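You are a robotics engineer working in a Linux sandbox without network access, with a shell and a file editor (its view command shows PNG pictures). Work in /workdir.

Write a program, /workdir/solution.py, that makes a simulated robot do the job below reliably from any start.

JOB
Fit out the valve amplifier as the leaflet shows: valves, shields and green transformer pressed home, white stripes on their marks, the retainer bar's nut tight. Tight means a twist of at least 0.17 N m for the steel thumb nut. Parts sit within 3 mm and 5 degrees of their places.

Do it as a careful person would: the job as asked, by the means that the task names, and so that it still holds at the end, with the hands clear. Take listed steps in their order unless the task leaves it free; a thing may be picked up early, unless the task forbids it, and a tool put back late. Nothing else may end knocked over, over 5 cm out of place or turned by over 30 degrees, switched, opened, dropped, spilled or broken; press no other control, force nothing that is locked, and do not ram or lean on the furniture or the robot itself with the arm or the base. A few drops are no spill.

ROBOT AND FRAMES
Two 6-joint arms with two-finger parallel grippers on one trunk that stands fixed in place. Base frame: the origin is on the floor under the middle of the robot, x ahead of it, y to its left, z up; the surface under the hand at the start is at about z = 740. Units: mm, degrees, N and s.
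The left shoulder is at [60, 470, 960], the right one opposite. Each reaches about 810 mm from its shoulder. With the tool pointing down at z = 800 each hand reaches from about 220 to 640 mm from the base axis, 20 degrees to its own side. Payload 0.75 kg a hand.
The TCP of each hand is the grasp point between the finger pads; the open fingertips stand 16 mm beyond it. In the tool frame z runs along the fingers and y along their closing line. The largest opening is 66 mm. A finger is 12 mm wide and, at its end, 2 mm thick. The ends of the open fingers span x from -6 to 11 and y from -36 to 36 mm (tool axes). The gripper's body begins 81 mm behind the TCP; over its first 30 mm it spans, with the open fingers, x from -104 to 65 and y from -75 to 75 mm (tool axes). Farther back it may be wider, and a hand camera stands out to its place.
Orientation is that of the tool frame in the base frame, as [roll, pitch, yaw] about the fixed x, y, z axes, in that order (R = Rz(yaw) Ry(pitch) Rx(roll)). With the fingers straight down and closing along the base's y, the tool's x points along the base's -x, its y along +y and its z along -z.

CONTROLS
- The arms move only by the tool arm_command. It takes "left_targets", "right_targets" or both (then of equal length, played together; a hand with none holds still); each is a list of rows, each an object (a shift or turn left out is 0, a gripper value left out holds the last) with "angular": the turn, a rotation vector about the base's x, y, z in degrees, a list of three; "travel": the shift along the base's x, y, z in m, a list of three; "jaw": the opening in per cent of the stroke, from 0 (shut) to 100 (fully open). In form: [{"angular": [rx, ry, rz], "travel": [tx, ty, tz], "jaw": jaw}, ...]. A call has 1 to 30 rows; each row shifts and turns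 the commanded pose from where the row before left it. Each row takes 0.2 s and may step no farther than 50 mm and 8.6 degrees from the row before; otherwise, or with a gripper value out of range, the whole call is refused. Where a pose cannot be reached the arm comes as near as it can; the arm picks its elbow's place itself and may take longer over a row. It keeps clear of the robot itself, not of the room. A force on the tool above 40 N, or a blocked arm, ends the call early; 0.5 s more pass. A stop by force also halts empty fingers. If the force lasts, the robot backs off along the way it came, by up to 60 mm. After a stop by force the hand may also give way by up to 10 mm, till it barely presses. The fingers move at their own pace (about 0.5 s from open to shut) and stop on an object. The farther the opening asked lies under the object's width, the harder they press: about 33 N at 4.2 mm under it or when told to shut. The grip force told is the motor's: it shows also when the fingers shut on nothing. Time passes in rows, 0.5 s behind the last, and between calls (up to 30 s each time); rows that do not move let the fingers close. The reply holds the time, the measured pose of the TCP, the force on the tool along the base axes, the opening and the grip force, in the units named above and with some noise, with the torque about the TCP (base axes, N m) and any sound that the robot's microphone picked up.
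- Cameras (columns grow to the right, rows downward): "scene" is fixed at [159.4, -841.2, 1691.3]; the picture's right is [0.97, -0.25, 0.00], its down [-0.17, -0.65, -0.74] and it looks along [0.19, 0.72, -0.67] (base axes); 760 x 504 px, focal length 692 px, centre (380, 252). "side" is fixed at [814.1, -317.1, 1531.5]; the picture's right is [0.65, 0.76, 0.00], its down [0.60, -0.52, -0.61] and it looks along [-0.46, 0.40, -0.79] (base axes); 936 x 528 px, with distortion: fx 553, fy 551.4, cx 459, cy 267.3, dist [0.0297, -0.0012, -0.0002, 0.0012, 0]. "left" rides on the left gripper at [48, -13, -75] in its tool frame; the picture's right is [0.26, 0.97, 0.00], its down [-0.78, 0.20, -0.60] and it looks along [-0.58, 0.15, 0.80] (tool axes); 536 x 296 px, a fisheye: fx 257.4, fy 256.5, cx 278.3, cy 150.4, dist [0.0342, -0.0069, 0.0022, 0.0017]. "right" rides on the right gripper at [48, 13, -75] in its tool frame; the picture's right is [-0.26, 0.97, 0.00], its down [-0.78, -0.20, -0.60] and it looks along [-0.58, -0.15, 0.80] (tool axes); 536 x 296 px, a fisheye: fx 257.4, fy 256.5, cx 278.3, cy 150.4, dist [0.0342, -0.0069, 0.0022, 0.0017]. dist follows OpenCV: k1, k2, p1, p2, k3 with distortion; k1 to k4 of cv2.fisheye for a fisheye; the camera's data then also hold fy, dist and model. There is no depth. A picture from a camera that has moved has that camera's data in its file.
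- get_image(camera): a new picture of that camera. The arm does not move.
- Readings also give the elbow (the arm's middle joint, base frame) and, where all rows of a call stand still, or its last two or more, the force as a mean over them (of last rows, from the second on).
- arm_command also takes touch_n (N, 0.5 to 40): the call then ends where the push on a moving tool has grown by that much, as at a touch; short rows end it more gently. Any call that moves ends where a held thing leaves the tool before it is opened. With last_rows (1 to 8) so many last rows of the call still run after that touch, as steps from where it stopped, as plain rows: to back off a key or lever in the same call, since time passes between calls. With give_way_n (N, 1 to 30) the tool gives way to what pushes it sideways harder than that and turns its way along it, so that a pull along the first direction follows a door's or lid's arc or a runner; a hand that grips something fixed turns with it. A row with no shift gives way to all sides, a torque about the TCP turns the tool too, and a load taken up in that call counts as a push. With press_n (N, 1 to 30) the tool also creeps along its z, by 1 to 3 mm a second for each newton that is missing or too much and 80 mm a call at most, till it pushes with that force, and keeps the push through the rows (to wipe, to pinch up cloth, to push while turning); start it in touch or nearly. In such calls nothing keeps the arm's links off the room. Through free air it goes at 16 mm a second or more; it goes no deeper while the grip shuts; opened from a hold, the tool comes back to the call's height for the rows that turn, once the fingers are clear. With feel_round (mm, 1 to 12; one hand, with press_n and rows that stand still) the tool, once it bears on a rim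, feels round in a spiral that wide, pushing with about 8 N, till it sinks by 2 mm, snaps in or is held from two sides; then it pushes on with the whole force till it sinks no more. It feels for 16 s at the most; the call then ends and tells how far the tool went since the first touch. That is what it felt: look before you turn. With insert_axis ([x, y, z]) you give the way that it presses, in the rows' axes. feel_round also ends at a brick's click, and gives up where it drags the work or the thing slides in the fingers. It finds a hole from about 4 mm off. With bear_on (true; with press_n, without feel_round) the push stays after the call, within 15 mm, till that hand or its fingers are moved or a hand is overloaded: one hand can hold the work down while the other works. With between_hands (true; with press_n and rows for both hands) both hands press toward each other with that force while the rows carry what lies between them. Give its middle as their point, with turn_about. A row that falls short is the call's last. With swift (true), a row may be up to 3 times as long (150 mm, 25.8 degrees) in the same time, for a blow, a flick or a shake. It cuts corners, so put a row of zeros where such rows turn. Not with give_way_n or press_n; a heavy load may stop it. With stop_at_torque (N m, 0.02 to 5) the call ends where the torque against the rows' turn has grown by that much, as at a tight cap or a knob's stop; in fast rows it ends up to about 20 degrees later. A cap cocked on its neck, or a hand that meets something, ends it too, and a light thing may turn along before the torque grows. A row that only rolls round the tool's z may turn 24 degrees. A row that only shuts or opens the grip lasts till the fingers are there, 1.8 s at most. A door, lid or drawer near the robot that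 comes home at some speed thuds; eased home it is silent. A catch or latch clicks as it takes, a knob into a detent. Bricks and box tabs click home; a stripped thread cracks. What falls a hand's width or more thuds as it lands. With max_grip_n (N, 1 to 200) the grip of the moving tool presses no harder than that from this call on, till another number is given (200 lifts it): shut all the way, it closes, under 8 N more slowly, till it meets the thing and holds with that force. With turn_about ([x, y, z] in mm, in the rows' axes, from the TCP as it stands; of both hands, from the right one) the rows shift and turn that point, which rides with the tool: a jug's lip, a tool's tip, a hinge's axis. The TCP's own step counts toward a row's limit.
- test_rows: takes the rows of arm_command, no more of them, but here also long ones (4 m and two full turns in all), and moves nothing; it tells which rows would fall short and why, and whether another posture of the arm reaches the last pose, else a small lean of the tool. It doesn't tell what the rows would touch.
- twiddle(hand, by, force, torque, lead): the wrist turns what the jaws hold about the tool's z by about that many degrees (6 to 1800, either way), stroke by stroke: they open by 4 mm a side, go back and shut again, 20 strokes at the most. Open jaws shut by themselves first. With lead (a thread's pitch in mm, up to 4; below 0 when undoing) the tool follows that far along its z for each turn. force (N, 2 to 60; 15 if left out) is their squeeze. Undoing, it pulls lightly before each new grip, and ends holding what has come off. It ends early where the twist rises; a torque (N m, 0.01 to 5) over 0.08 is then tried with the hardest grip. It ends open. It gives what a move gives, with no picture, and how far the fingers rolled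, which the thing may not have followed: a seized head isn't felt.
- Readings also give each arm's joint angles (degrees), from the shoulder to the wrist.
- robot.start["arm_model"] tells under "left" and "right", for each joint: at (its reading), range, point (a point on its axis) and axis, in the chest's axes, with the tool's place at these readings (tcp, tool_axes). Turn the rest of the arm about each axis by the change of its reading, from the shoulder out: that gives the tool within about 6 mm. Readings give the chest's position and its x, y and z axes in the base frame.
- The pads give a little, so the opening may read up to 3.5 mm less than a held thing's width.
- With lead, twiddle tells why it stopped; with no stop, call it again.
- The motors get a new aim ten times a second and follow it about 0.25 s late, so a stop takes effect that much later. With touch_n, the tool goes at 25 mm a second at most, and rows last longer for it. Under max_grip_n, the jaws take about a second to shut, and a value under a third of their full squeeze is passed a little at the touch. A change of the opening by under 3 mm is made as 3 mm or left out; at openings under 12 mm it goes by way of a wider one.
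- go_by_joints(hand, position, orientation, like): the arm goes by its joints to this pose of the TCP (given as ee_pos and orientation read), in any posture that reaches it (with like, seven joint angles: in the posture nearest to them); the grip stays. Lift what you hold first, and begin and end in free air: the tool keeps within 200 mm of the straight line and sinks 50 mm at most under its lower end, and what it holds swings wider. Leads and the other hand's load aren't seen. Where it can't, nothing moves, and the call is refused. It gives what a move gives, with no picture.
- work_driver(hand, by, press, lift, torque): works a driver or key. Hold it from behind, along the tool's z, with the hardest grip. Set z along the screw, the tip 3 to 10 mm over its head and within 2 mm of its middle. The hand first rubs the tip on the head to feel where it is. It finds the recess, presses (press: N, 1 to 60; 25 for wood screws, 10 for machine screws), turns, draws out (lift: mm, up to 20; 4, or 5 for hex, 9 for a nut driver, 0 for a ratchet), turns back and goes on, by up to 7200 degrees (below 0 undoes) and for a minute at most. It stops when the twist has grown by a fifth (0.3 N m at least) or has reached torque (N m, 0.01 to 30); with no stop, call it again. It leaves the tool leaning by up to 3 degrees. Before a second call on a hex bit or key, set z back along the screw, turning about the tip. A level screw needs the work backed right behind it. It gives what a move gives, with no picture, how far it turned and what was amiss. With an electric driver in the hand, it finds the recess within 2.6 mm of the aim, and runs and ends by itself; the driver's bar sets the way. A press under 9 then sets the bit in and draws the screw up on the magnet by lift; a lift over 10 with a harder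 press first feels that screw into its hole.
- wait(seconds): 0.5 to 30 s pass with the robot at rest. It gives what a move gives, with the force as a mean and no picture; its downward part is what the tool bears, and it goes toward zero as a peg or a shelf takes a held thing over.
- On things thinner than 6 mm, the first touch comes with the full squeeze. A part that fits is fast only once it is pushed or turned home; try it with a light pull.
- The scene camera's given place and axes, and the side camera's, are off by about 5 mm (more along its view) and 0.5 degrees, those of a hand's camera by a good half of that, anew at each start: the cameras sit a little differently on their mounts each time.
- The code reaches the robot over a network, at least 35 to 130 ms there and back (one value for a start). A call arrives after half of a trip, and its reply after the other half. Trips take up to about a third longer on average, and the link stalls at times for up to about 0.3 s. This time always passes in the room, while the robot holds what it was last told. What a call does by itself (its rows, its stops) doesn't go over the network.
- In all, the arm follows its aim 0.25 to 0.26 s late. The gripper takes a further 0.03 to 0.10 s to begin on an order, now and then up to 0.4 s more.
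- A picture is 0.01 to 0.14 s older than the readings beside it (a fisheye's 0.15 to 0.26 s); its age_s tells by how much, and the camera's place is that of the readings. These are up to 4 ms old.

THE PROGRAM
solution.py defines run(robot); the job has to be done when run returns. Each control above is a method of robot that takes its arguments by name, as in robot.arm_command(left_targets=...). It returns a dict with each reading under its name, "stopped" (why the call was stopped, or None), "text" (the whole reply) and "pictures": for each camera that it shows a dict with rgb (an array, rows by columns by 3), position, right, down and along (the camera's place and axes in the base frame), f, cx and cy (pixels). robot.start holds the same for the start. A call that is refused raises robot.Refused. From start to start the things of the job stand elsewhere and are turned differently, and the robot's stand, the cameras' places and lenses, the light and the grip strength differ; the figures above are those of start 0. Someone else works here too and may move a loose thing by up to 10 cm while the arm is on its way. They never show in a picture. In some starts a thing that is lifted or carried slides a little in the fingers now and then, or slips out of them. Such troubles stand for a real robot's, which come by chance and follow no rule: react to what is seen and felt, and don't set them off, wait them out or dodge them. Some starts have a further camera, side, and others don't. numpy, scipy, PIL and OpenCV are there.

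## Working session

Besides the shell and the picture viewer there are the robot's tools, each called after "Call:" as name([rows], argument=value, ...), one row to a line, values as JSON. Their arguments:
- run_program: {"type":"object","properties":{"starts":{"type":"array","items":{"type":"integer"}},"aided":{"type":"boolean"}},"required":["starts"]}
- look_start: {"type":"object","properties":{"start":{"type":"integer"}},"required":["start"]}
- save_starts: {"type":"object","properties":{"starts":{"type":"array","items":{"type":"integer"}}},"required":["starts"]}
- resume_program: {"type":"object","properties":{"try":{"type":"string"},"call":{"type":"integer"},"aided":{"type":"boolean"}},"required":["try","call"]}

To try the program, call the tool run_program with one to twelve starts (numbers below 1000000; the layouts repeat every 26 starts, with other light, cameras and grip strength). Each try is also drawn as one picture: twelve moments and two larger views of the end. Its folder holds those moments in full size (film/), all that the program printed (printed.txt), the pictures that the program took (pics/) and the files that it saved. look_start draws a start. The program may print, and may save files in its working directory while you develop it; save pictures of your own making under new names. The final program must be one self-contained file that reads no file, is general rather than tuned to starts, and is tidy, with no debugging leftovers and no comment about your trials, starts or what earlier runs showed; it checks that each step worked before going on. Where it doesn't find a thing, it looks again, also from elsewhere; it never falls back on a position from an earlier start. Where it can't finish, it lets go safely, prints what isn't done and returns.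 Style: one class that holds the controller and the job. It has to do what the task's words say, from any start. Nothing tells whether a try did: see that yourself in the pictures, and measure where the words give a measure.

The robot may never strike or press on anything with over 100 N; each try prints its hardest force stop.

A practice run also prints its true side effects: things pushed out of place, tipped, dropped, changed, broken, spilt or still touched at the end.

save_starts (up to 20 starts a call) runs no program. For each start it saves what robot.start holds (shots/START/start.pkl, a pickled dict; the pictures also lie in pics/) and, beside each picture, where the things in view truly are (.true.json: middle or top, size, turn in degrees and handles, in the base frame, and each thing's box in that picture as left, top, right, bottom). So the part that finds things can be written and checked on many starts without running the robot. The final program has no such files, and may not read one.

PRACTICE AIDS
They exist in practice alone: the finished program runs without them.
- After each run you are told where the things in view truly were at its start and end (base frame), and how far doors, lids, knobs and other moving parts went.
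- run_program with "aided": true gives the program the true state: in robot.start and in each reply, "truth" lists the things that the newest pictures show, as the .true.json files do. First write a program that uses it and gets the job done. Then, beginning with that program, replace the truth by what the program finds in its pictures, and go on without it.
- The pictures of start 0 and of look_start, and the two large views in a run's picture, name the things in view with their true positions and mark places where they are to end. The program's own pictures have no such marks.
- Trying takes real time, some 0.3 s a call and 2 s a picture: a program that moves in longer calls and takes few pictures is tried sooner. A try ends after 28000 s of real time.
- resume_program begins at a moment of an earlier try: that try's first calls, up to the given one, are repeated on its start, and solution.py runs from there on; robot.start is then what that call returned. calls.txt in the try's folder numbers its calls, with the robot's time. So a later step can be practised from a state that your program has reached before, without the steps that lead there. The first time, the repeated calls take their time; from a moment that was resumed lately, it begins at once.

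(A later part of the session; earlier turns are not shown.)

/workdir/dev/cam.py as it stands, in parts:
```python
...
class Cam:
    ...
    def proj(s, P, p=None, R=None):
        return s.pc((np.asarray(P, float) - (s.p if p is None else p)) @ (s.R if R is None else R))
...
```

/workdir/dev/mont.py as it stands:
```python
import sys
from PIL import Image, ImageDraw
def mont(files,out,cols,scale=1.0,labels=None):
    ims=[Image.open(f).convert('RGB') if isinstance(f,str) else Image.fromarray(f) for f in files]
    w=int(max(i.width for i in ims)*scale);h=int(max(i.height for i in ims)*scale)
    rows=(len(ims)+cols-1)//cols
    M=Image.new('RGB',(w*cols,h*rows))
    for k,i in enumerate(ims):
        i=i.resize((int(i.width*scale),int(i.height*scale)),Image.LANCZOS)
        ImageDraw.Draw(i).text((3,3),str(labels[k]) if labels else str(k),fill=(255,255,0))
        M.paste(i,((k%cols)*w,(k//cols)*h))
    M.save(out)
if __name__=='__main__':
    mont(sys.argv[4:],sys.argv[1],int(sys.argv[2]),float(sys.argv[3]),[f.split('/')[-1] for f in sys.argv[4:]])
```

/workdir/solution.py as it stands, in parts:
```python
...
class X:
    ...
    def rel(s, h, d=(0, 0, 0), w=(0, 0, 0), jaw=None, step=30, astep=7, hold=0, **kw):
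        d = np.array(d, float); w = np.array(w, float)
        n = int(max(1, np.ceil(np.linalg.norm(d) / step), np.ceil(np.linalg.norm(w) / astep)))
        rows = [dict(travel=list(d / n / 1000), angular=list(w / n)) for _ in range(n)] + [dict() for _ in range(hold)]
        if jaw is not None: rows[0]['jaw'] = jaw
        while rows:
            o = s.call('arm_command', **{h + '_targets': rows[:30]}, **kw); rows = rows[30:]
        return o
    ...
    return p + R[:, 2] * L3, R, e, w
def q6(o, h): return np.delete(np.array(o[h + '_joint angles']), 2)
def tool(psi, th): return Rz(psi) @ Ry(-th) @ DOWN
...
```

```bash
cd /workdir; cat > dev/tips.py <<'E'
import sys; sys.path.insert(0,'dev')
from base import *
from cam import Cam
from mont import mont
import cv2
ims=[]
for s in range(0,26):
    st=pickle.load(open(f'shots/{s}/start.pkl','rb'))
    for h in ('left','right'):
        c=Cam(st['pictures'][h]); p=np.array(st[h+'_ee_pos']); R=Rot.from_euler('xyz',st[h+'_orientation'],degrees=True).as_matrix()
        c.p=(c.p-p)@R; c.R=R.T@c.R
        if s<6: print(s,h,c.p,c.R[:,2],c.f,c.c,st[h+'_gripper_width'])
        if s in (2,3,8,13) :
          for sg in (-1,1):
            uv=c.proj(np.array([[10,sg*33,16],[-1,sg*33,16],[10,sg*35,16],[16,sg*35,-10]])); u0=(uv[0]-[35,20]).astype(int)
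            im=cv2.resize(c.rgb[u0[1]:u0[1]+70,u0[0]:u0[0]+70],None,fx=6,fy=6,interpolation=cv2.INTER_CUBIC); im=(255*(im/255)**.5).astype(np.uint8)
            for q in uv: cv2.circle(im,tuple(((q-u0+.5)*6).astype(int)),2,(255,0,0),-1)
            ims.append(im)
mont(ims,'dev/v1.png',4)
E
python3 dev/tips.py
```

```text
0 left [ 48.96 -12.41 -75.11] [-0.58  0.15  0.8 ] [257.4 256.5] [278.3 150.4] 66.0
0 right [ 48.01  14.56 -73.7 ] [-0.58 -0.15  0.8 ] [257.4 256.5] [278.3 150.4] 66.0
1 left [ 48.33 -13.26 -75.08] [-0.58  0.15  0.8 ] [257.4 256.5] [278.3 150.4] 65.9
1 right [ 49.29  12.65 -73.94] [-0.58 -0.15  0.8 ] [257.4 256.5] [278.3 150.4] 65.9
2 left [ 48.87 -12.25 -75.01] [-0.58  0.15  0.8 ] [257.4 256.5] [278.3 150.4] 66.0
2 right [ 47.41  14.36 -73.5 ] [-0.58 -0.15  0.8 ] [257.4 256.5] [278.3 150.4] 66.0
3 left [ 48.37 -12.33 -75.06] [-0.58  0.15  0.8 ] [257.4 256.5] [278.3 150.4] 66.1
3 right [ 47.19  13.81 -74.22] [-0.58 -0.15  0.8 ] [257.4 256.5] [278.3 150.4] 66.1
4 left [ 47.4  -12.9  -74.91] [-0.58  0.15  0.8 ] [257.4 256.5] [278.3 150.4] 66.0
4 right [ 47.94  11.34 -73.83] [-0.58 -0.15  0.8 ] [257.4 256.5] [278.3 150.4] 66.0
5 left [ 47.72 -12.65 -75.08] [-0.58  0.15  0.8 ] [257.4 256.5] [278.3 150.4] 66.0
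5 right [ 47.46  11.84 -73.76] [-0.58 -0.15  0.8 ] [257.4 256.5] [278.3 150.4] 66.0
```

View /workdir/dev/v1.png

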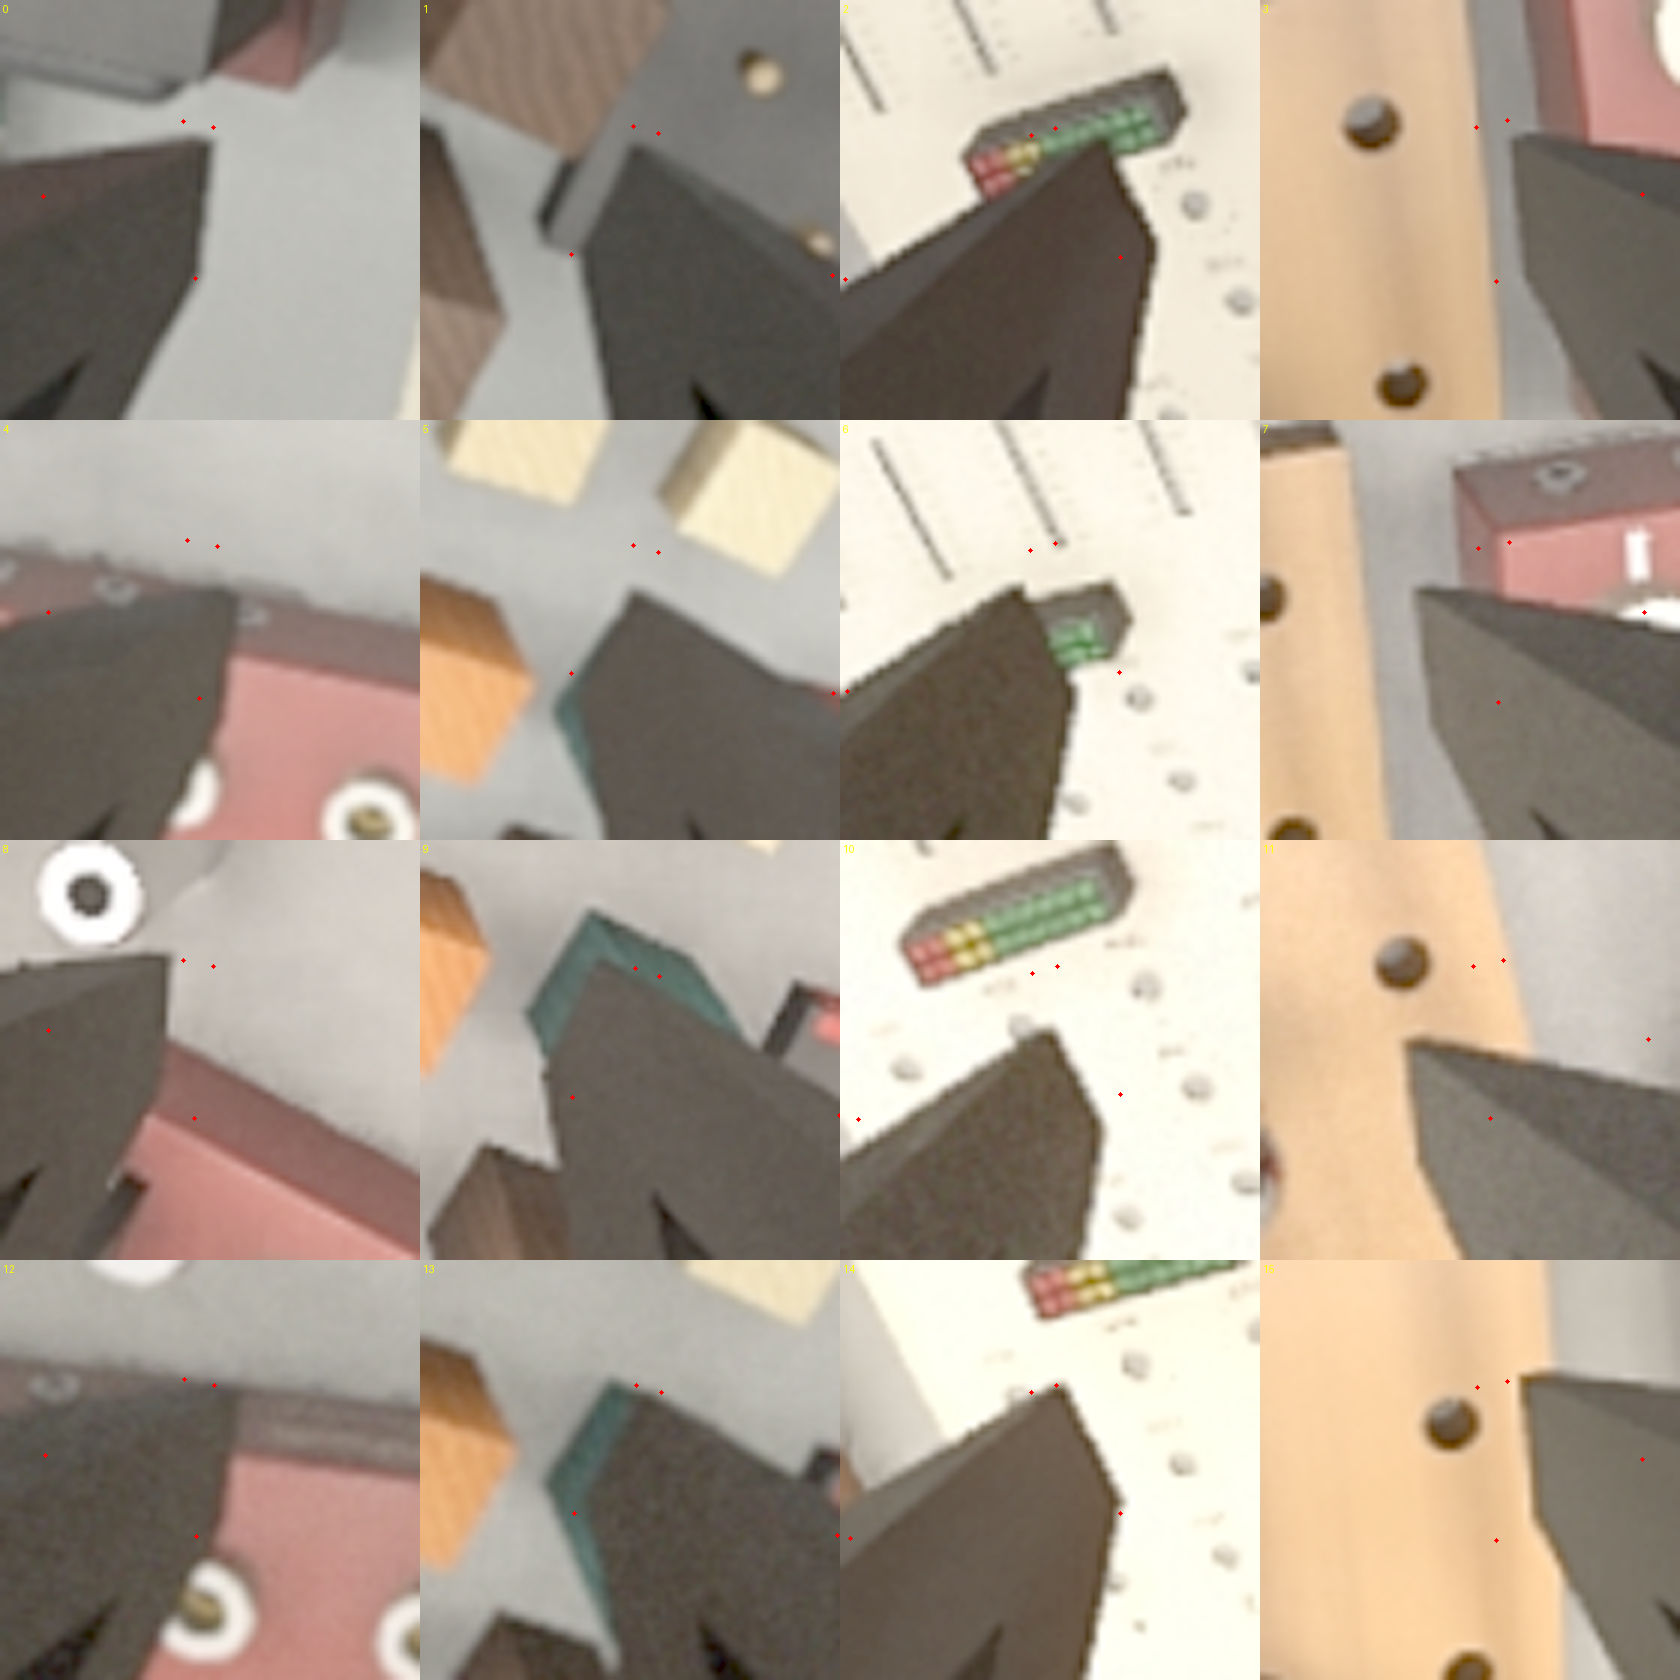

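```bash
mkdir -p /workdir/src; cd /workdir/src; cat > 00_head.py <<'E'
"""Fits out the valve amplifier with two soft arms and their hand cameras.

Lengths are in mm, angles in degrees.  The arms are calibrated on the amplifier
itself, and all places are kept in that calibrated frame.
"""
from types import SimpleNamespace as Record

import cv2
import numpy as np
from scipy.spatial.transform import Rotation

SIDES = ("left", "right")
UP = np.array([0.0, 0.0, 1.0])
TABLE = 740.0

# The arms: link lengths, joint ranges, friction band (half, degrees) and stiffness (N m a degree).
UPPER_ARM, FOREARM, HAND, ELBOW_BEND = 305.94, 300.0, 200.0, 11.31
JOINT_LOW = np.array([-170.0, -100.0, 20.0, -168.0, -100.0, -168.0])
JOINT_HIGH = np.array([170.0, 68.0, 172.0, 168.0, 122.0, 168.0])
FRICTION = np.array([0.13, 1.0, 0.38, 0.1, 0.12, 0.1])
STIFFNESS = np.array([0.75, 2.2, 3.6, 0.18, 0.65, 0.18])
STROKE = 66.0

# Outline of a fingertip as its camera sees it, in tool axes, y from the pad.
FINGER_OUTLINE = np.array([[15.0, 13.0, -12.0], [9.0, 1.0, 16.0], [9.0, 0.0, 16.0], [-1.0, 0.0, 16.0], [-17.0, 3.0, -20.0]])
# Cross sections of a finger: z, x from and to, y from and to.
FINGER_SECTIONS = np.array([[16, -2, 10, 0, 2], [0, -8, 12, 1, 8], [-20, -17, 17, 3, 18], [-45, -27, 29, 5, 25], [-66, -20, 20, 6, 25]], float)

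# The amplifier in its own frame: x along the rows of sockets, the marks point to -y.
DECK, DECK_HALF, RIM = 790.5, np.array([111.0, 74.5]), 802.0
SOCKETS = {"green": [(79.7, -40.5)], "large": [(73.6, 41.6), (-0.4, 41.6)], "small": [(26.0, -40.5), (-26.0, -40.5), (-78.0, -40.5)]}
RINGS = {"green": (11.1, 17.3), "large": (11.1, 17.3), "small": (7.9, 11.8)}
POST, POST_SHOULDER, POST_TOP = (36.6, 41.6), 884.0, 905.0
MAINS, MAINS_HALF, MAINS_TOP = (-77.0, 41.0), (31.0, 28.0), 850.0


class Trouble(Exception):
    """A step did not work out; the message says which."""


def spin(axis, angle):
    """Rotation matrix about the x (0), y (1) or z (2) axis; angle may be an array."""
    angle = np.radians(angle)
    i, j = (axis + 1) % 3, (axis + 2) % 3
    matrix = np.zeros(np.shape(angle) + (3, 3))
    matrix[..., axis, axis] = 1.0
    matrix[..., i, i] = matrix[..., j, j] = np.cos(angle)
    matrix[..., j, i] = np.sin(angle)
    matrix[..., i, j] = -np.sin(angle)
    return matrix


def twist(vector):
    return cv2.Rodrigues(np.radians(np.asarray(vector, float)))[0]


def untwist(matrix):
    return Rotation.from_matrix(matrix).as_rotvec(degrees=True)


def attitude(heading, lean):
    """Tool axes with the fingers level with each other, pointing `lean` away from straight down."""
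    return spin(2, heading) @ spin(1, -np.asarray(lean, float)) @ np.diag([-1.0, 1.0, -1.0])


def wrap(angle):
    return (angle + 180.0) % 360.0 - 180.0


def unit(vectors):
    return vectors / (np.linalg.norm(vectors, axis=-1, keepdims=True) + 1e-12)


def bearing(vector):
    return np.degrees(np.arctan2(vector[..., 1], vector[..., 0]))


def compass(angle):
    angle = np.radians(angle)
    return np.stack([np.cos(angle), np.sin(angle), np.zeros_like(angle)], -1)


class Fitter:
    """The controller and the job."""

E
cat > 10_arm.py <<'E'
    # ---------------------------------------------------------------- kinematics

    def make_arm(self, side):
        return Record(side=side, sign=-1.0 if side == "left" else 1.0,
                      shoulder=np.array([60.0, 470.0 if side == "left" else -470.0, 960.0]),
                      error=np.zeros(15), mount=None, lead=np.zeros(6), joints=None, gap=STROKE, holds=None)

    @staticmethod
    def forward(arm, joints):
        """Tool place and axes, and a point and the axis of each joint."""
        axes, place, points, directions = np.eye(3), arm.shoulder, [], []
        links = ((0, 0, 0), (60.0, 0, 300.0), (0, 0, FOREARM), (0, 0, 0), (0, 0, 0), (0, 0, HAND))
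        for angle, axis, link in zip(joints, (2, 1, 1, 2, 1, 2), links):
            sign = arm.sign if axis == 2 else 1.0
            points.append(place)
            directions.append(sign * axes[:, axis])
            axes = axes @ spin(axis, sign * angle)
            place = place + axes @ link
        return place, axes, np.array(points), np.array(directions)

    @staticmethod
    def inverse(arm, place, axes, near=None):
        """Joint angles for one tool pose or many, with the wrist turned as `near` has it, and the stretch."""
        wrist = place - axes[..., 2] * HAND - arm.shoulder
        stretch = np.linalg.norm(wrist, axis=-1)
        span = np.minimum(stretch, UPPER_ARM + FOREARM - 0.01)
        lift = np.degrees(np.arccos((UPPER_ARM ** 2 + span ** 2 - FOREARM ** 2) / (2 * UPPER_ARM * span)))
        bend = np.degrees(np.arccos((span ** 2 - UPPER_ARM ** 2 - FOREARM ** 2) / (2 * UPPER_ARM * FOREARM)))
        shoulder = np.degrees(np.arccos(wrist[..., 2] / stretch)) - lift - ELBOW_BEND
        elbow = bend + ELBOW_BEND
        rest = np.swapaxes(spin(2, bearing(wrist)) @ spin(1, shoulder + elbow), -1, -2) @ axes
        roll = arm.sign * bearing(rest[..., 2])
        pitch = np.degrees(np.arccos(np.clip(rest[..., 2, 2], -1, 1)))
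        turn = arm.sign * np.degrees(np.arctan2(rest[..., 2, 1], -rest[..., 2, 0]))
        flip = np.abs(wrap(roll - (0.0 if near is None else near[3]))) > (135.0 if near is None else 90.0)
        joints = [arm.sign * bearing(wrist), shoulder, elbow, wrap(roll + 180 * flip), np.where(flip, -pitch, pitch), wrap(turn + 180 * flip)]
        return np.stack(joints, -1), stretch

    def levers(self, arm, joints):
        """How far the weight of the hand bears on the shoulder, elbow and wrist, in m beyond the usual."""
        place, _, points, directions = self.forward(arm, joints)
        lever = -np.cross(directions, place - points)[:, 2] / 1000.0
        return lever[[1, 2, 4]] - (0.55, 0.35, 0.08)

    def offsets(self, arm, joints):
        """What the joints truly stand at, less what they read."""
        offsets = arm.error[:6].copy()
        offsets[[1, 2, 4]] += arm.error[6:9] * self.levers(arm, joints)
        return offsets

    def tool_pose(self, arm, joints=None):
        joints = arm.joints if joints is None else joints
        return self.forward(arm, joints + self.offsets(arm, joints))[:2]

    def joints_for(self, arm, place, axes, near=None):
        joints = self.inverse(arm, place, axes, near)[0]
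        return joints - self.offsets(arm, joints - arm.error[:6])

    # ---------------------------------------------------------------- motion

    def take_readings(self, reply):
        for arm in self.arms.values():
            read = np.delete(np.array(reply[arm.side + "_joint angles"], float), 2)
            axes = Rotation.from_euler("xyz", reply[arm.side + "_orientation"], degrees=True).as_matrix()
            fine = self.inverse(arm, np.array(reply[arm.side + "_ee_pos"], float), axes, read)[0]
            arm.joints = fine if np.abs(fine - read).max() < 2.0 else read
            arm.gap = reply[arm.side + "_gripper_width"]
        self.reply = reply

    def send(self, arm, aims, jaw=None, rest=0, **options):
        """Carries the motors' aim through these joint angles; tells why the arm stopped early, if so."""
        rows, aim = [], arm.joints + arm.lead
        before = self.forward(arm, aim)
        for aim in aims:
            after = self.forward(arm, aim)
            shift, turn = after[0] - before[0], untwist(after[1] @ before[1].T)
            parts = int(max(np.linalg.norm(shift) / 49.0, np.linalg.norm(turn) / 8.5)) + 1
            rows += [{"travel": (shift / parts / 1000.0).tolist(), "angular": (turn / parts).tolist()} for _ in range(parts)]
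            before = after
        rows += [{"travel": [0.0, 0.0, 0.0]} for _ in range(rest)]
        if jaw is not None:
            rows[0]["jaw"] = float(np.clip(100.0 * jaw / STROKE, 0.0, 100.0))
        for first in range(0, len(rows), 30):
            self.take_readings(self.robot.arm_command(**{arm.side + "_targets": rows[first:first + 30]}, **options))
            if self.reply["stopped"]:
                arm.lead = np.zeros(6)
                return self.reply["stopped"]
        arm.lead = aim - arm.joints
        return None

    def follow(self, arm, path, **options):
        """Moves through these joint angles, leading each joint by its friction."""
        start = last = arm.joints
        lead = arm.lead = np.clip(arm.lead, -FRICTION, FRICTION)
        aims = []
        for joints in path:
            moves = np.abs(joints - last) > 0.04
            lead = np.where(moves, np.sign(joints - last) * FRICTION, lead)
            last = np.where(moves, joints, last)
            aims.append(last + lead)
        stopped = self.send(arm, aims, **options)
        if stopped:
            raise Trouble(f"the {arm.side} arm was stopped: {stopped}")
        slid = (np.abs(arm.joints - start) > 0.3) & (np.sign(arm.joints - start) == np.sign(lead))
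        arm.lead = np.where(slid, lead, np.clip(arm.lead, -FRICTION, FRICTION))

    def straight(self, arm, place, axes, step=20.0, start=None):
        """Joint angles along a straight line of the tool."""
        joints = arm.joints if start is None else start
        here, now = self.tool_pose(arm, joints)
        turn = untwist(axes @ now.T)
        count = int(max(np.linalg.norm(place - here) / step, np.linalg.norm(turn) / 6.0)) + 1
        path = []
        for share in np.arange(1, count + 1) / count:
            joints = self.joints_for(arm, here + share * (place - here), twist(share * turn) @ now, joints)
            path.append(joints)
        return path

    def swing(self, arm, goal, start=None):
        """Joint angles from here to a goal, all joints together, easing in and out."""
        start = arm.joints if start is None else start
        way = np.linalg.norm(self.forward(arm, goal)[0] - self.forward(arm, start)[0])
        count = int(max(way / 35.0, np.max(np.abs(goal - start) / (5, 5, 7, 10, 7, 9)))) + 2
        shares = np.arange(1, count + 1) / count
        return [start + (goal - start) * share for share in shares - 0.06 * np.sin(2 * np.pi * shares)]

    def move(self, arm, place, axes, step=20.0, **options):
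        self.follow(arm, self.straight(arm, place, axes, step), **options)

    def settle(self, arm, place, axes, within=0.6, height=1.2):
        """Corrects the pose until the tool rests there."""
        for _ in range(5):
            here, now = self.tool_pose(arm)
            miss = place - here
            if np.hypot(*miss[:2]) < within and abs(miss[2]) < height and np.linalg.norm(untwist(axes @ now.T)) < 0.8:
                return
            self.move(arm, place, axes, 8.0)

    def set_jaw(self, arm, gap, rest=3, **options):
        arm.lead = np.clip(arm.lead, -FRICTION, FRICTION)
        self.send(arm, [], jaw=gap, rest=rest, **options)

E
cat > 20_see.py <<'E'
    # ---------------------------------------------------------------- pictures

    def look(self, arm):
        return self.make_view(arm, self.robot.get_image(camera=arm.side)["pictures"][arm.side])

    def make_view(self, arm, picture):
        left, _, right = np.linalg.svd(np.array([picture[key] for key in ("right", "down", "along")], float).T)
        place, axes = self.forward(arm, arm.joints)[:2]
        rgb = cv2.GaussianBlur(picture["rgb"].astype(np.float32), (0, 0), 0.6)
        view = Record(arm=arm, joints=arm.joints.copy(), gap=arm.gap, rgb=rgb, layers={},
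                      mount=((np.array(picture["position"], float) - place) @ axes, axes.T @ left @ right),
                      focal=np.array([picture["f"], picture.get("fy", picture["f"])]),
                      centre=np.array([picture["cx"], picture["cy"]]) - 0.5, lens=np.array(picture["dist"], float))
        arm.mount = arm.mount or view.mount
        self.place_view(view)
        return view

    @staticmethod
    def mounted(arm, mount=None):
        """Place and axes of a hand's camera in its tool frame."""
        place, axes = mount or arm.mount
        return place + axes @ arm.error[9:12], axes @ twist(arm.error[12:15])

    def place_view(self, view):
        view.tool = self.tool_pose(view.arm, view.joints)
        place, axes = self.mounted(view.arm, view.mount)
        view.place, view.axes = view.tool[0] + view.tool[1] @ place, view.tool[1] @ axes

    @staticmethod
    def project(view, points, pose=None):
        place, axes = pose or (view.place, view.axes)
        seen = (points - place) @ axes
        off_axis = np.hypot(seen[..., 0], seen[..., 1]) + 1e-9
        angle = np.arctan2(off_axis, seen[..., 2])
        square, k = np.minimum(angle * angle, 2.0), view.lens
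        bent = angle * (1 + square * (k[0] + square * (k[1] + square * (k[2] + square * k[3]))))
        return seen[..., :2] * (bent / off_axis)[..., None] * view.focal + view.centre

    @staticmethod
    def rays(view, pixels):
        flat = (np.asarray(pixels, float) - view.centre) / view.focal
        angle = bent = np.linalg.norm(flat, axis=-1) + 1e-12
        for _ in range(6):
            square, k = angle * angle, view.lens
            angle = bent / (1 + square * (k[0] + square * (k[1] + square * (k[2] + square * k[3]))))
        return np.concatenate([flat * (np.sin(angle) / bent)[..., None], np.cos(angle)[..., None]], -1) @ view.axes.T

    def on_level(self, view, pixels, height):
        rays = self.rays(view, pixels)
        return view.place + rays * ((height - view.place[2]) / np.minimum(rays[..., 2:], -0.05))

    @staticmethod
    def sample(image, pixels):
        """Reads a picture between its pixels; outside of it all is zero."""
        flat = np.clip(pixels, -9.0, 9999.0).astype(np.float32).reshape(-1, 2)
        padded = np.concatenate([flat, np.zeros((-len(flat) % 512 or 512, 2), np.float32)]).reshape(-1, 512, 2)
        values = cv2.remap(image, padded, None, cv2.INTER_LINEAR).reshape((-1,) + image.shape[2:])
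        return values[:len(flat)].reshape(pixels.shape[:-1] + image.shape[2:])

    @staticmethod
    def finger_points(gap, sections=FINGER_SECTIONS):
        """Corners of both fingers' cross sections in the tool frame."""
        one = np.array([[x, gap / 2 + y, z] for z, x0, x1, y0, y1 in sections for x in (x0, x1) for y in (y0, y1)])
        return one, one * (1, -1, 1)

    def open_area(self, view):
        """One where the picture shows the room, zero on the fingers and outside of the lens."""
        mask = np.ones(view.rgb.shape[:2], np.uint8)
        for finger in self.finger_points(view.gap):
            corners = self.project(view, finger, self.mounted(view.arm, view.mount))
            for first in range(0, len(corners) - 4, 4):
                cv2.fillConvexPoly(mask, cv2.convexHull(np.rint(corners[first:first + 8]).astype(np.int32)), 0)
        rows, columns = np.indices(mask.shape)
        mask[np.hypot(columns - view.centre[0], rows - view.centre[1]) > 1.04 * view.focal[0]] = 0
        return cv2.erode(mask, np.ones((5, 5), np.uint8), borderValue=0).astype(np.float32)

    def layer(self, view, name):
        """A picture's colour measures, with the table's grey taken as white of brightness one."""
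        if name not in view.layers:
            if name == "open":
                value = self.open_area(view)
            elif name == "colour":
                value = view.rgb / self.table_colour(view)
            else:
                red, green, blue = cv2.split(self.layer(view, "colour"))
                total = red + green + blue + 0.15
                value = {"light": lambda: total / 3.15,
                         "white": lambda: np.minimum(np.minimum(red, green), blue),
                         "red": lambda: 3.0 * (red - green - 1.5 * np.maximum(green - blue, 0.0)) / total,
                         "green": lambda: 3.0 * (green - red - np.maximum(blue - 0.8 * green, 0.0)) / total,
                         "warm": lambda: 3.0 * (red - blue) / total}[name]()
            view.layers[name] = value
        return view.layers[name]

    def table_colour(self, view):
        """The commonest greyish colour among the pixels that look at the bench."""
        rows, columns = np.mgrid[0:view.rgb.shape[0]:4, 0:view.rgb.shape[1]:4]
        spots = self.on_level(view, np.stack([columns, rows], -1), TABLE)
        colours = view.rgb[::4, ::4]
        usable = (self.layer(view, "open")[::4, ::4] > 0) & (np.ptp(colours, axis=2) < 0.36 * colours.max(2)) & (colours.max(2) > 50)
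        bench = usable & (spots[..., 0] > 245) & (spots[..., 0] < 650) & (np.abs(spots[..., 1] - self.middle) < 215)
        if bench.sum() < 300:
            return view.arm.grey
        colours = colours[bench]
        logs = np.log(colours)
        tint = np.column_stack([logs[:, 1] / 0.2, (logs[:, 0] - logs[:, 2]) / 0.05, (logs[:, 0] - logs[:, 1]) / 0.04])
        seeds = tint[::len(tint) // 60]
        alike = np.linalg.norm(tint - seeds[:, None], axis=2) < 1.2
        view.arm.grey = np.median(colours[alike[alike.sum(1).argmax()]], axis=0)
        return view.arm.grey

    def find_edges(self, image, pixels, normals, reach, least):
        """Along each normal, where the picture falls most steeply; and whether it does so clearly."""
        steps = np.arange(-reach - 1.0, reach + 1.01, 0.5)
        profile = self.sample(image, pixels[:, None] + steps[:, None] * normals[:, None])
        fall = profile[:, :-2] - profile[:, 2:]
        steps = steps[1:-1]
        best = np.clip(np.argmax(fall * np.exp(-0.4 * (steps / reach) ** 2), axis=1), 1, len(steps) - 2)
        before, peak, after = (fall[np.arange(len(best)), best + shift] for shift in (-1, 0, 1))
        fine = np.clip(0.5 * (before - after) / np.minimum(before - 2 * peak + after, -1e-6), -1, 1)
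        return pixels + normals * (steps[best] + 0.5 * fine)[:, None], (peak > least) & (peak >= 0.93 * np.maximum(before, after))

    def trace(self, view, points, outward, name, least, reach, pose=None, masked=True):
        """Finds the edges that belong to outline points, on which a layer falls in the outward direction."""
        along, across = outward
        pixels = self.project(view, points, pose)
        tangents = unit(self.project(view, points + 0.1 * along, pose) - pixels)
        normals = tangents[:, ::-1] * (1, -1)
        normals *= np.sign(np.sum(normals * (self.project(view, points + 0.1 * across, pose) - pixels), axis=1))[:, None]
        image = self.layer(view, name.lstrip("-"))
        found, clear = self.find_edges(-image if name[0] == "-" else image, pixels, normals, reach, least)
        usable = self.layer(view, "open") if masked else np.ones_like(image)
        shown = self.sample(usable, pixels) > 0.99
        return found, normals, clear & shown & (self.sample(usable, found + normals) > 0.99), shown

    @staticmethod
    def adjust(misfit, start, mean, spread, noise, rounds=3):
        """Robust least squares with a prior; gives the values, the data's information and the misfits."""
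        values = np.array(start, float)
        for _ in range(rounds):
            misses = misfit(values)
            slopes = np.column_stack([(misfit(values + step) - misses) / 0.01 for step in 0.01 * np.eye(len(values))])
            change = np.zeros(len(values))
            for _ in range(4):
                weights = 1.0 / (noise ** 2 + (misses + slopes @ change) ** 2 / 2.0)
                information = slopes.T @ (slopes * weights[:, None])
                change = np.linalg.solve(information + np.diag(spread ** -2.0), (mean - values) / spread ** 2 - slopes.T @ (weights * misses))
            values = values + change
        return values, information, misfit(values)

E
cat > ../dev/build.py <<'E'
import glob,sys,os
root=os.path.dirname(os.path.abspath(__file__))+'/..'
def core(): return ''.join(open(f).read() for f in sorted(glob.glob(root+'/src/[0-8]*.py')))
if __name__=='__main__':
    tail=open(sys.argv[1]).read() if len(sys.argv)>1 else open(root+'/src/99_run.py').read()
    open(root+'/solution.py','w').write(core().rstrip()+'\n\n\n'+tail)
    compile(open(root+'/solution.py').read(),'solution.py','exec')
E
cat > ../dev/lib.py <<'E'
import sys,os,pickle,time,json,glob
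sys.path.insert(0,os.path.dirname(os.path.abspath(__file__)))
import build
open('/tmp/core_%d.py'%os.getpid(),'w').write(build.core())
exec(compile(build.core(),'/tmp/core_%d.py'%os.getpid(),'exec'))
from mont import mont
np.set_printoptions(precision=2, suppress=True, linewidth=170)
class Fake:
    def __init__(s,start): s.start=start
def things(s):
    th={}
    for f in glob.glob(f'/workdir/shots/{s%26}/pics/*.true.json'):
        for t in json.load(open(f))['things']: th[(t['name'],tuple(t['centre']))]=t
    return list(th.values())
def draw(view,pts,col=(0,255,255),im=None,k=3):
    if im is None: im=cv2.resize(np.clip(view.rgb,0,255).astype(np.uint8),None,fx=k,fy=k,interpolation=cv2.INTER_CUBIC)
    for p in np.reshape(pts,(-1,2)):
        if np.all(np.abs(p)<5000): cv2.circle(im,tuple(np.rint((p+.5)*k-.5).astype(int).tolist()),1,col,-1)
    return im
E
cat > 05_init.py <<'E'
    def __init__(self, robot):
        self.robot = robot
        self.arms = {side: self.make_arm(side) for side in SIDES}
        self.take_readings(robot.start)
        self.middle = 0.0
        self.amp = None
        self.sightings = []
        self.parts = []
        for arm in self.arms.values():
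            arm.grey = np.full(3, 140.0, np.float32)

E
cat > ../dev/tips2.py <<'E'
from lib import *
from scipy.optimize import least_squares
V=[]
for s in range(26):
    st=pickle.load(open(f'shots/{s}/start.pkl','rb')); F=Fitter(Fake(st))
    for h in SIDES: V.append(F.make_view(F.arms[h],st['pictures'][h]))
def outline(O,gap):
    P=[];T=[];N=[]
    for sg in (1,-1):
        C=(O+[0,gap/2,0])*[1,sg,1]
        for a,b,n,out in ((0,1,10,(1,0,0)),(2,3,6,(0,0,1)),(3,4,10,(-1,0,0))):
            t=np.linspace(.12,.88,n)[:,None]; P.append(C[a]+t*(C[b]-C[a])); T.append(np.tile(unit(C[b]-C[a]),(n,1))); N.append(np.tile(np.array(out)+[0,-sg*(a>0),0],(n,1)))
    return np.vstack(P),np.vstack(T),np.vstack(N)
O=FINGER_OUTLINE.copy(); E=np.zeros((52,6)); sp=np.array([2,2,4,.25,.25,.25])
def pose(v,e): return v.mount[0]+v.mount[1]@e[:3], v.mount[1]@twist(e[3:])
for it in range(3):
    obs=[]
    for i,v in enumerate(V):
        P,T,N=outline(O,v.gap)
        if it==0:
            L=F.layer(v,'light'); best=-9
            uv=F.project(v,P,pose(v,E[i])); n2=unit(F.project(v,P+N,pose(v,E[i]))-uv)
            g=np.array(np.meshgrid(np.arange(-7,7.1,1),np.arange(-7,7.1,1),np.arange(-10,10.1,2))).reshape(3,-1).T
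            uv=F.project(v,P[None]-(g@v.mount[1].T)[:,None],v.mount)
            sc=np.clip(np.log(F.sample(L,uv+2*n2)+.1)-np.log(F.sample(L,uv-2*n2)+.1),-.5,.8).sum(1)
            E[i,:3]=g[sc.argmax()]
        for reach in (4,2):
            f,n,ok,_=F.trace(v,P,(T,N),'-light',.05,reach,pose(v,E[i]),False)
            E[i],_,r=F.adjust(lambda e:((F.project(v,P,pose(v,e))-f)*n).sum(1)[ok],E[i],np.zeros(6),sp,.3)
        obs.append((f,n,ok))
    idx=[(0,0),(0,1),(1,0),(1,1),(2,1),(3,0),(3,1),(4,0),(4,1)]
    def mk(x):
        Q=O.copy()
        for k,ij in enumerate(idx): Q[ij]+=x[k]
        Q[2,0]=Q[1,0]
        return Q
    def res(x):
        Q=mk(x[:9]); Es=x[9:].reshape(-1,6); P=outline(Q,66)[0]
        return np.concatenate([np.r_[((F.project(v,P,pose(v,e))-f)*n).sum(1)*ok/.3,e/sp] for v,e,(f,n,ok) in zip(V,Es,obs)]+[x[:9]/3,[(Q[2,1]+Q[3,1])/.05]])
    S=np.zeros((52*58+10,9+312)); S[:,:9]=1
    for i in range(52): S[i*58:(i+1)*58,9+6*i:15+6*i]=1
    x=least_squares(res,np.r_[np.zeros(9),E.ravel()],loss='soft_l1',jac_sparsity=S,max_nfev=30).x; O=mk(x[:9]); E=x[9:].reshape(-1,6)
    r=res(x)[:-10].reshape(52,58)[:,:52]*.3
    print(O.tolist()); print('mean',E[::2].mean(0),E[1::2].mean(0),'sd',E.std(0),'res',np.median(abs(r)),r.std(),np.min([o[2].sum() for o in obs])); print(E[:2])
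print(np.median(r,0))
ims=[]
for i in (0,1,4,5):
    v=V[i]; v.arm.error[9:]=E[i]; v.layers={}; im=draw(v,F.project(v,outline(O,66)[0],pose(v,E[i])),k=2)
    m=cv2.resize(F.layer(v,'open'),None,fx=2,fy=2); im[(m>.2)&(m<.8)]=(255,255,0); ims.append(im); print(v.arm.grey)
mont(ims,'dev/v1.png',2,.85)
E
cd ..; python3 dev/tips2.py
```

```text
[[14.020396005684061, 14.191975107879127, -12.0], [7.934492652680273, 3.558604242686396, 16.0], [7.934492652680273, 0.042325646365845244, 16.0], [-1.1737892563455683, -0.05082524555495845, 16.0], [-15.529952142318319, 3.8790568496799507, -20.0]]
mean [-0.17 -0.   -1.07 -0.01 -0.01  0.04] [ 0.18  0.07 -1.19  0.01 -0.07  0.07] sd [1.86 1.7  3.94 0.17 0.25 0.18] res 0.5366000880683276 0.9502092655887056 30
[[-0.96  0.03 -6.15  0.02 -0.09 -0.02]
 [-1.16  1.91  2.46 -0.07  0.33 -0.  ]]
[[13.773497240957143, 14.29374022825935, -12.0], [7.758621101253126, 3.3759940679091693, 16.0], [7.758621101253126, 0.03699669743897902, 16.0], [-1.5397011270044882, -0.047666741037041986, 16.0], [-14.563930271307008, 3.5626072555646022, -20.0]]
mean [-0.17  0.24 -1.14 -0.01 -0.03  0.07] [ 0.21  0.22 -1.17 -0.02 -0.07  0.06] sd [1.86 1.74 3.83 0.16 0.17 0.19] res 0.27597294382173543 0.414088575656132 32
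[[-1.04  0.21 -5.96  0.03 -0.09  0.01]
 [-0.76  2.11  2.61 -0.03  0.15 -0.02]]
[[13.722955590659264, 14.456976770419406, -12.0], [7.726896242411207, 3.4432781774225028, 16.0], [7.726896242411207, 0.03946182971293494, 16.0], [-1.5303044119943652, -0.04979919864424672, 16.0], [-14.61192786589678, 3.579626778007563, -20.0]]
mean [-0.19  0.24 -1.13 -0.01 -0.01  0.08] [ 0.13  0.2  -1.07 -0.02 -0.04  0.05] sd [1.9  1.73 3.74 0.15 0.16 0.18] res 0.09200355996974452 0.2786637965564585 34
[[-0.95  0.31 -5.97  0.09 -0.13  0.02]
 [-0.72  2.07  2.66 -0.05  0.14 -0.03]]
[-0.02  0.   -0.02  0.    0.   -0.03  0.    0.   -0.03  0.   -0.02  0.01  0.    0.01  0.    0.    0.01  0.    0.    0.    0.    0.    0.    0.    0.02  0.02  0.   -0.01
  0.   -0.02  0.   -0.01  0.    0.01 -0.04  0.    0.   -0.01  0.01 -0.03 -0.    0.05  0.    0.    0.    0.04  0.01  0.02  0.02  0.03  0.04 -0.01]
[145.19 141.85 131.32]
[129.56 139.07 152.35]
[147.67 148.73 140.76]
[142.43 136.85 125.72]
```

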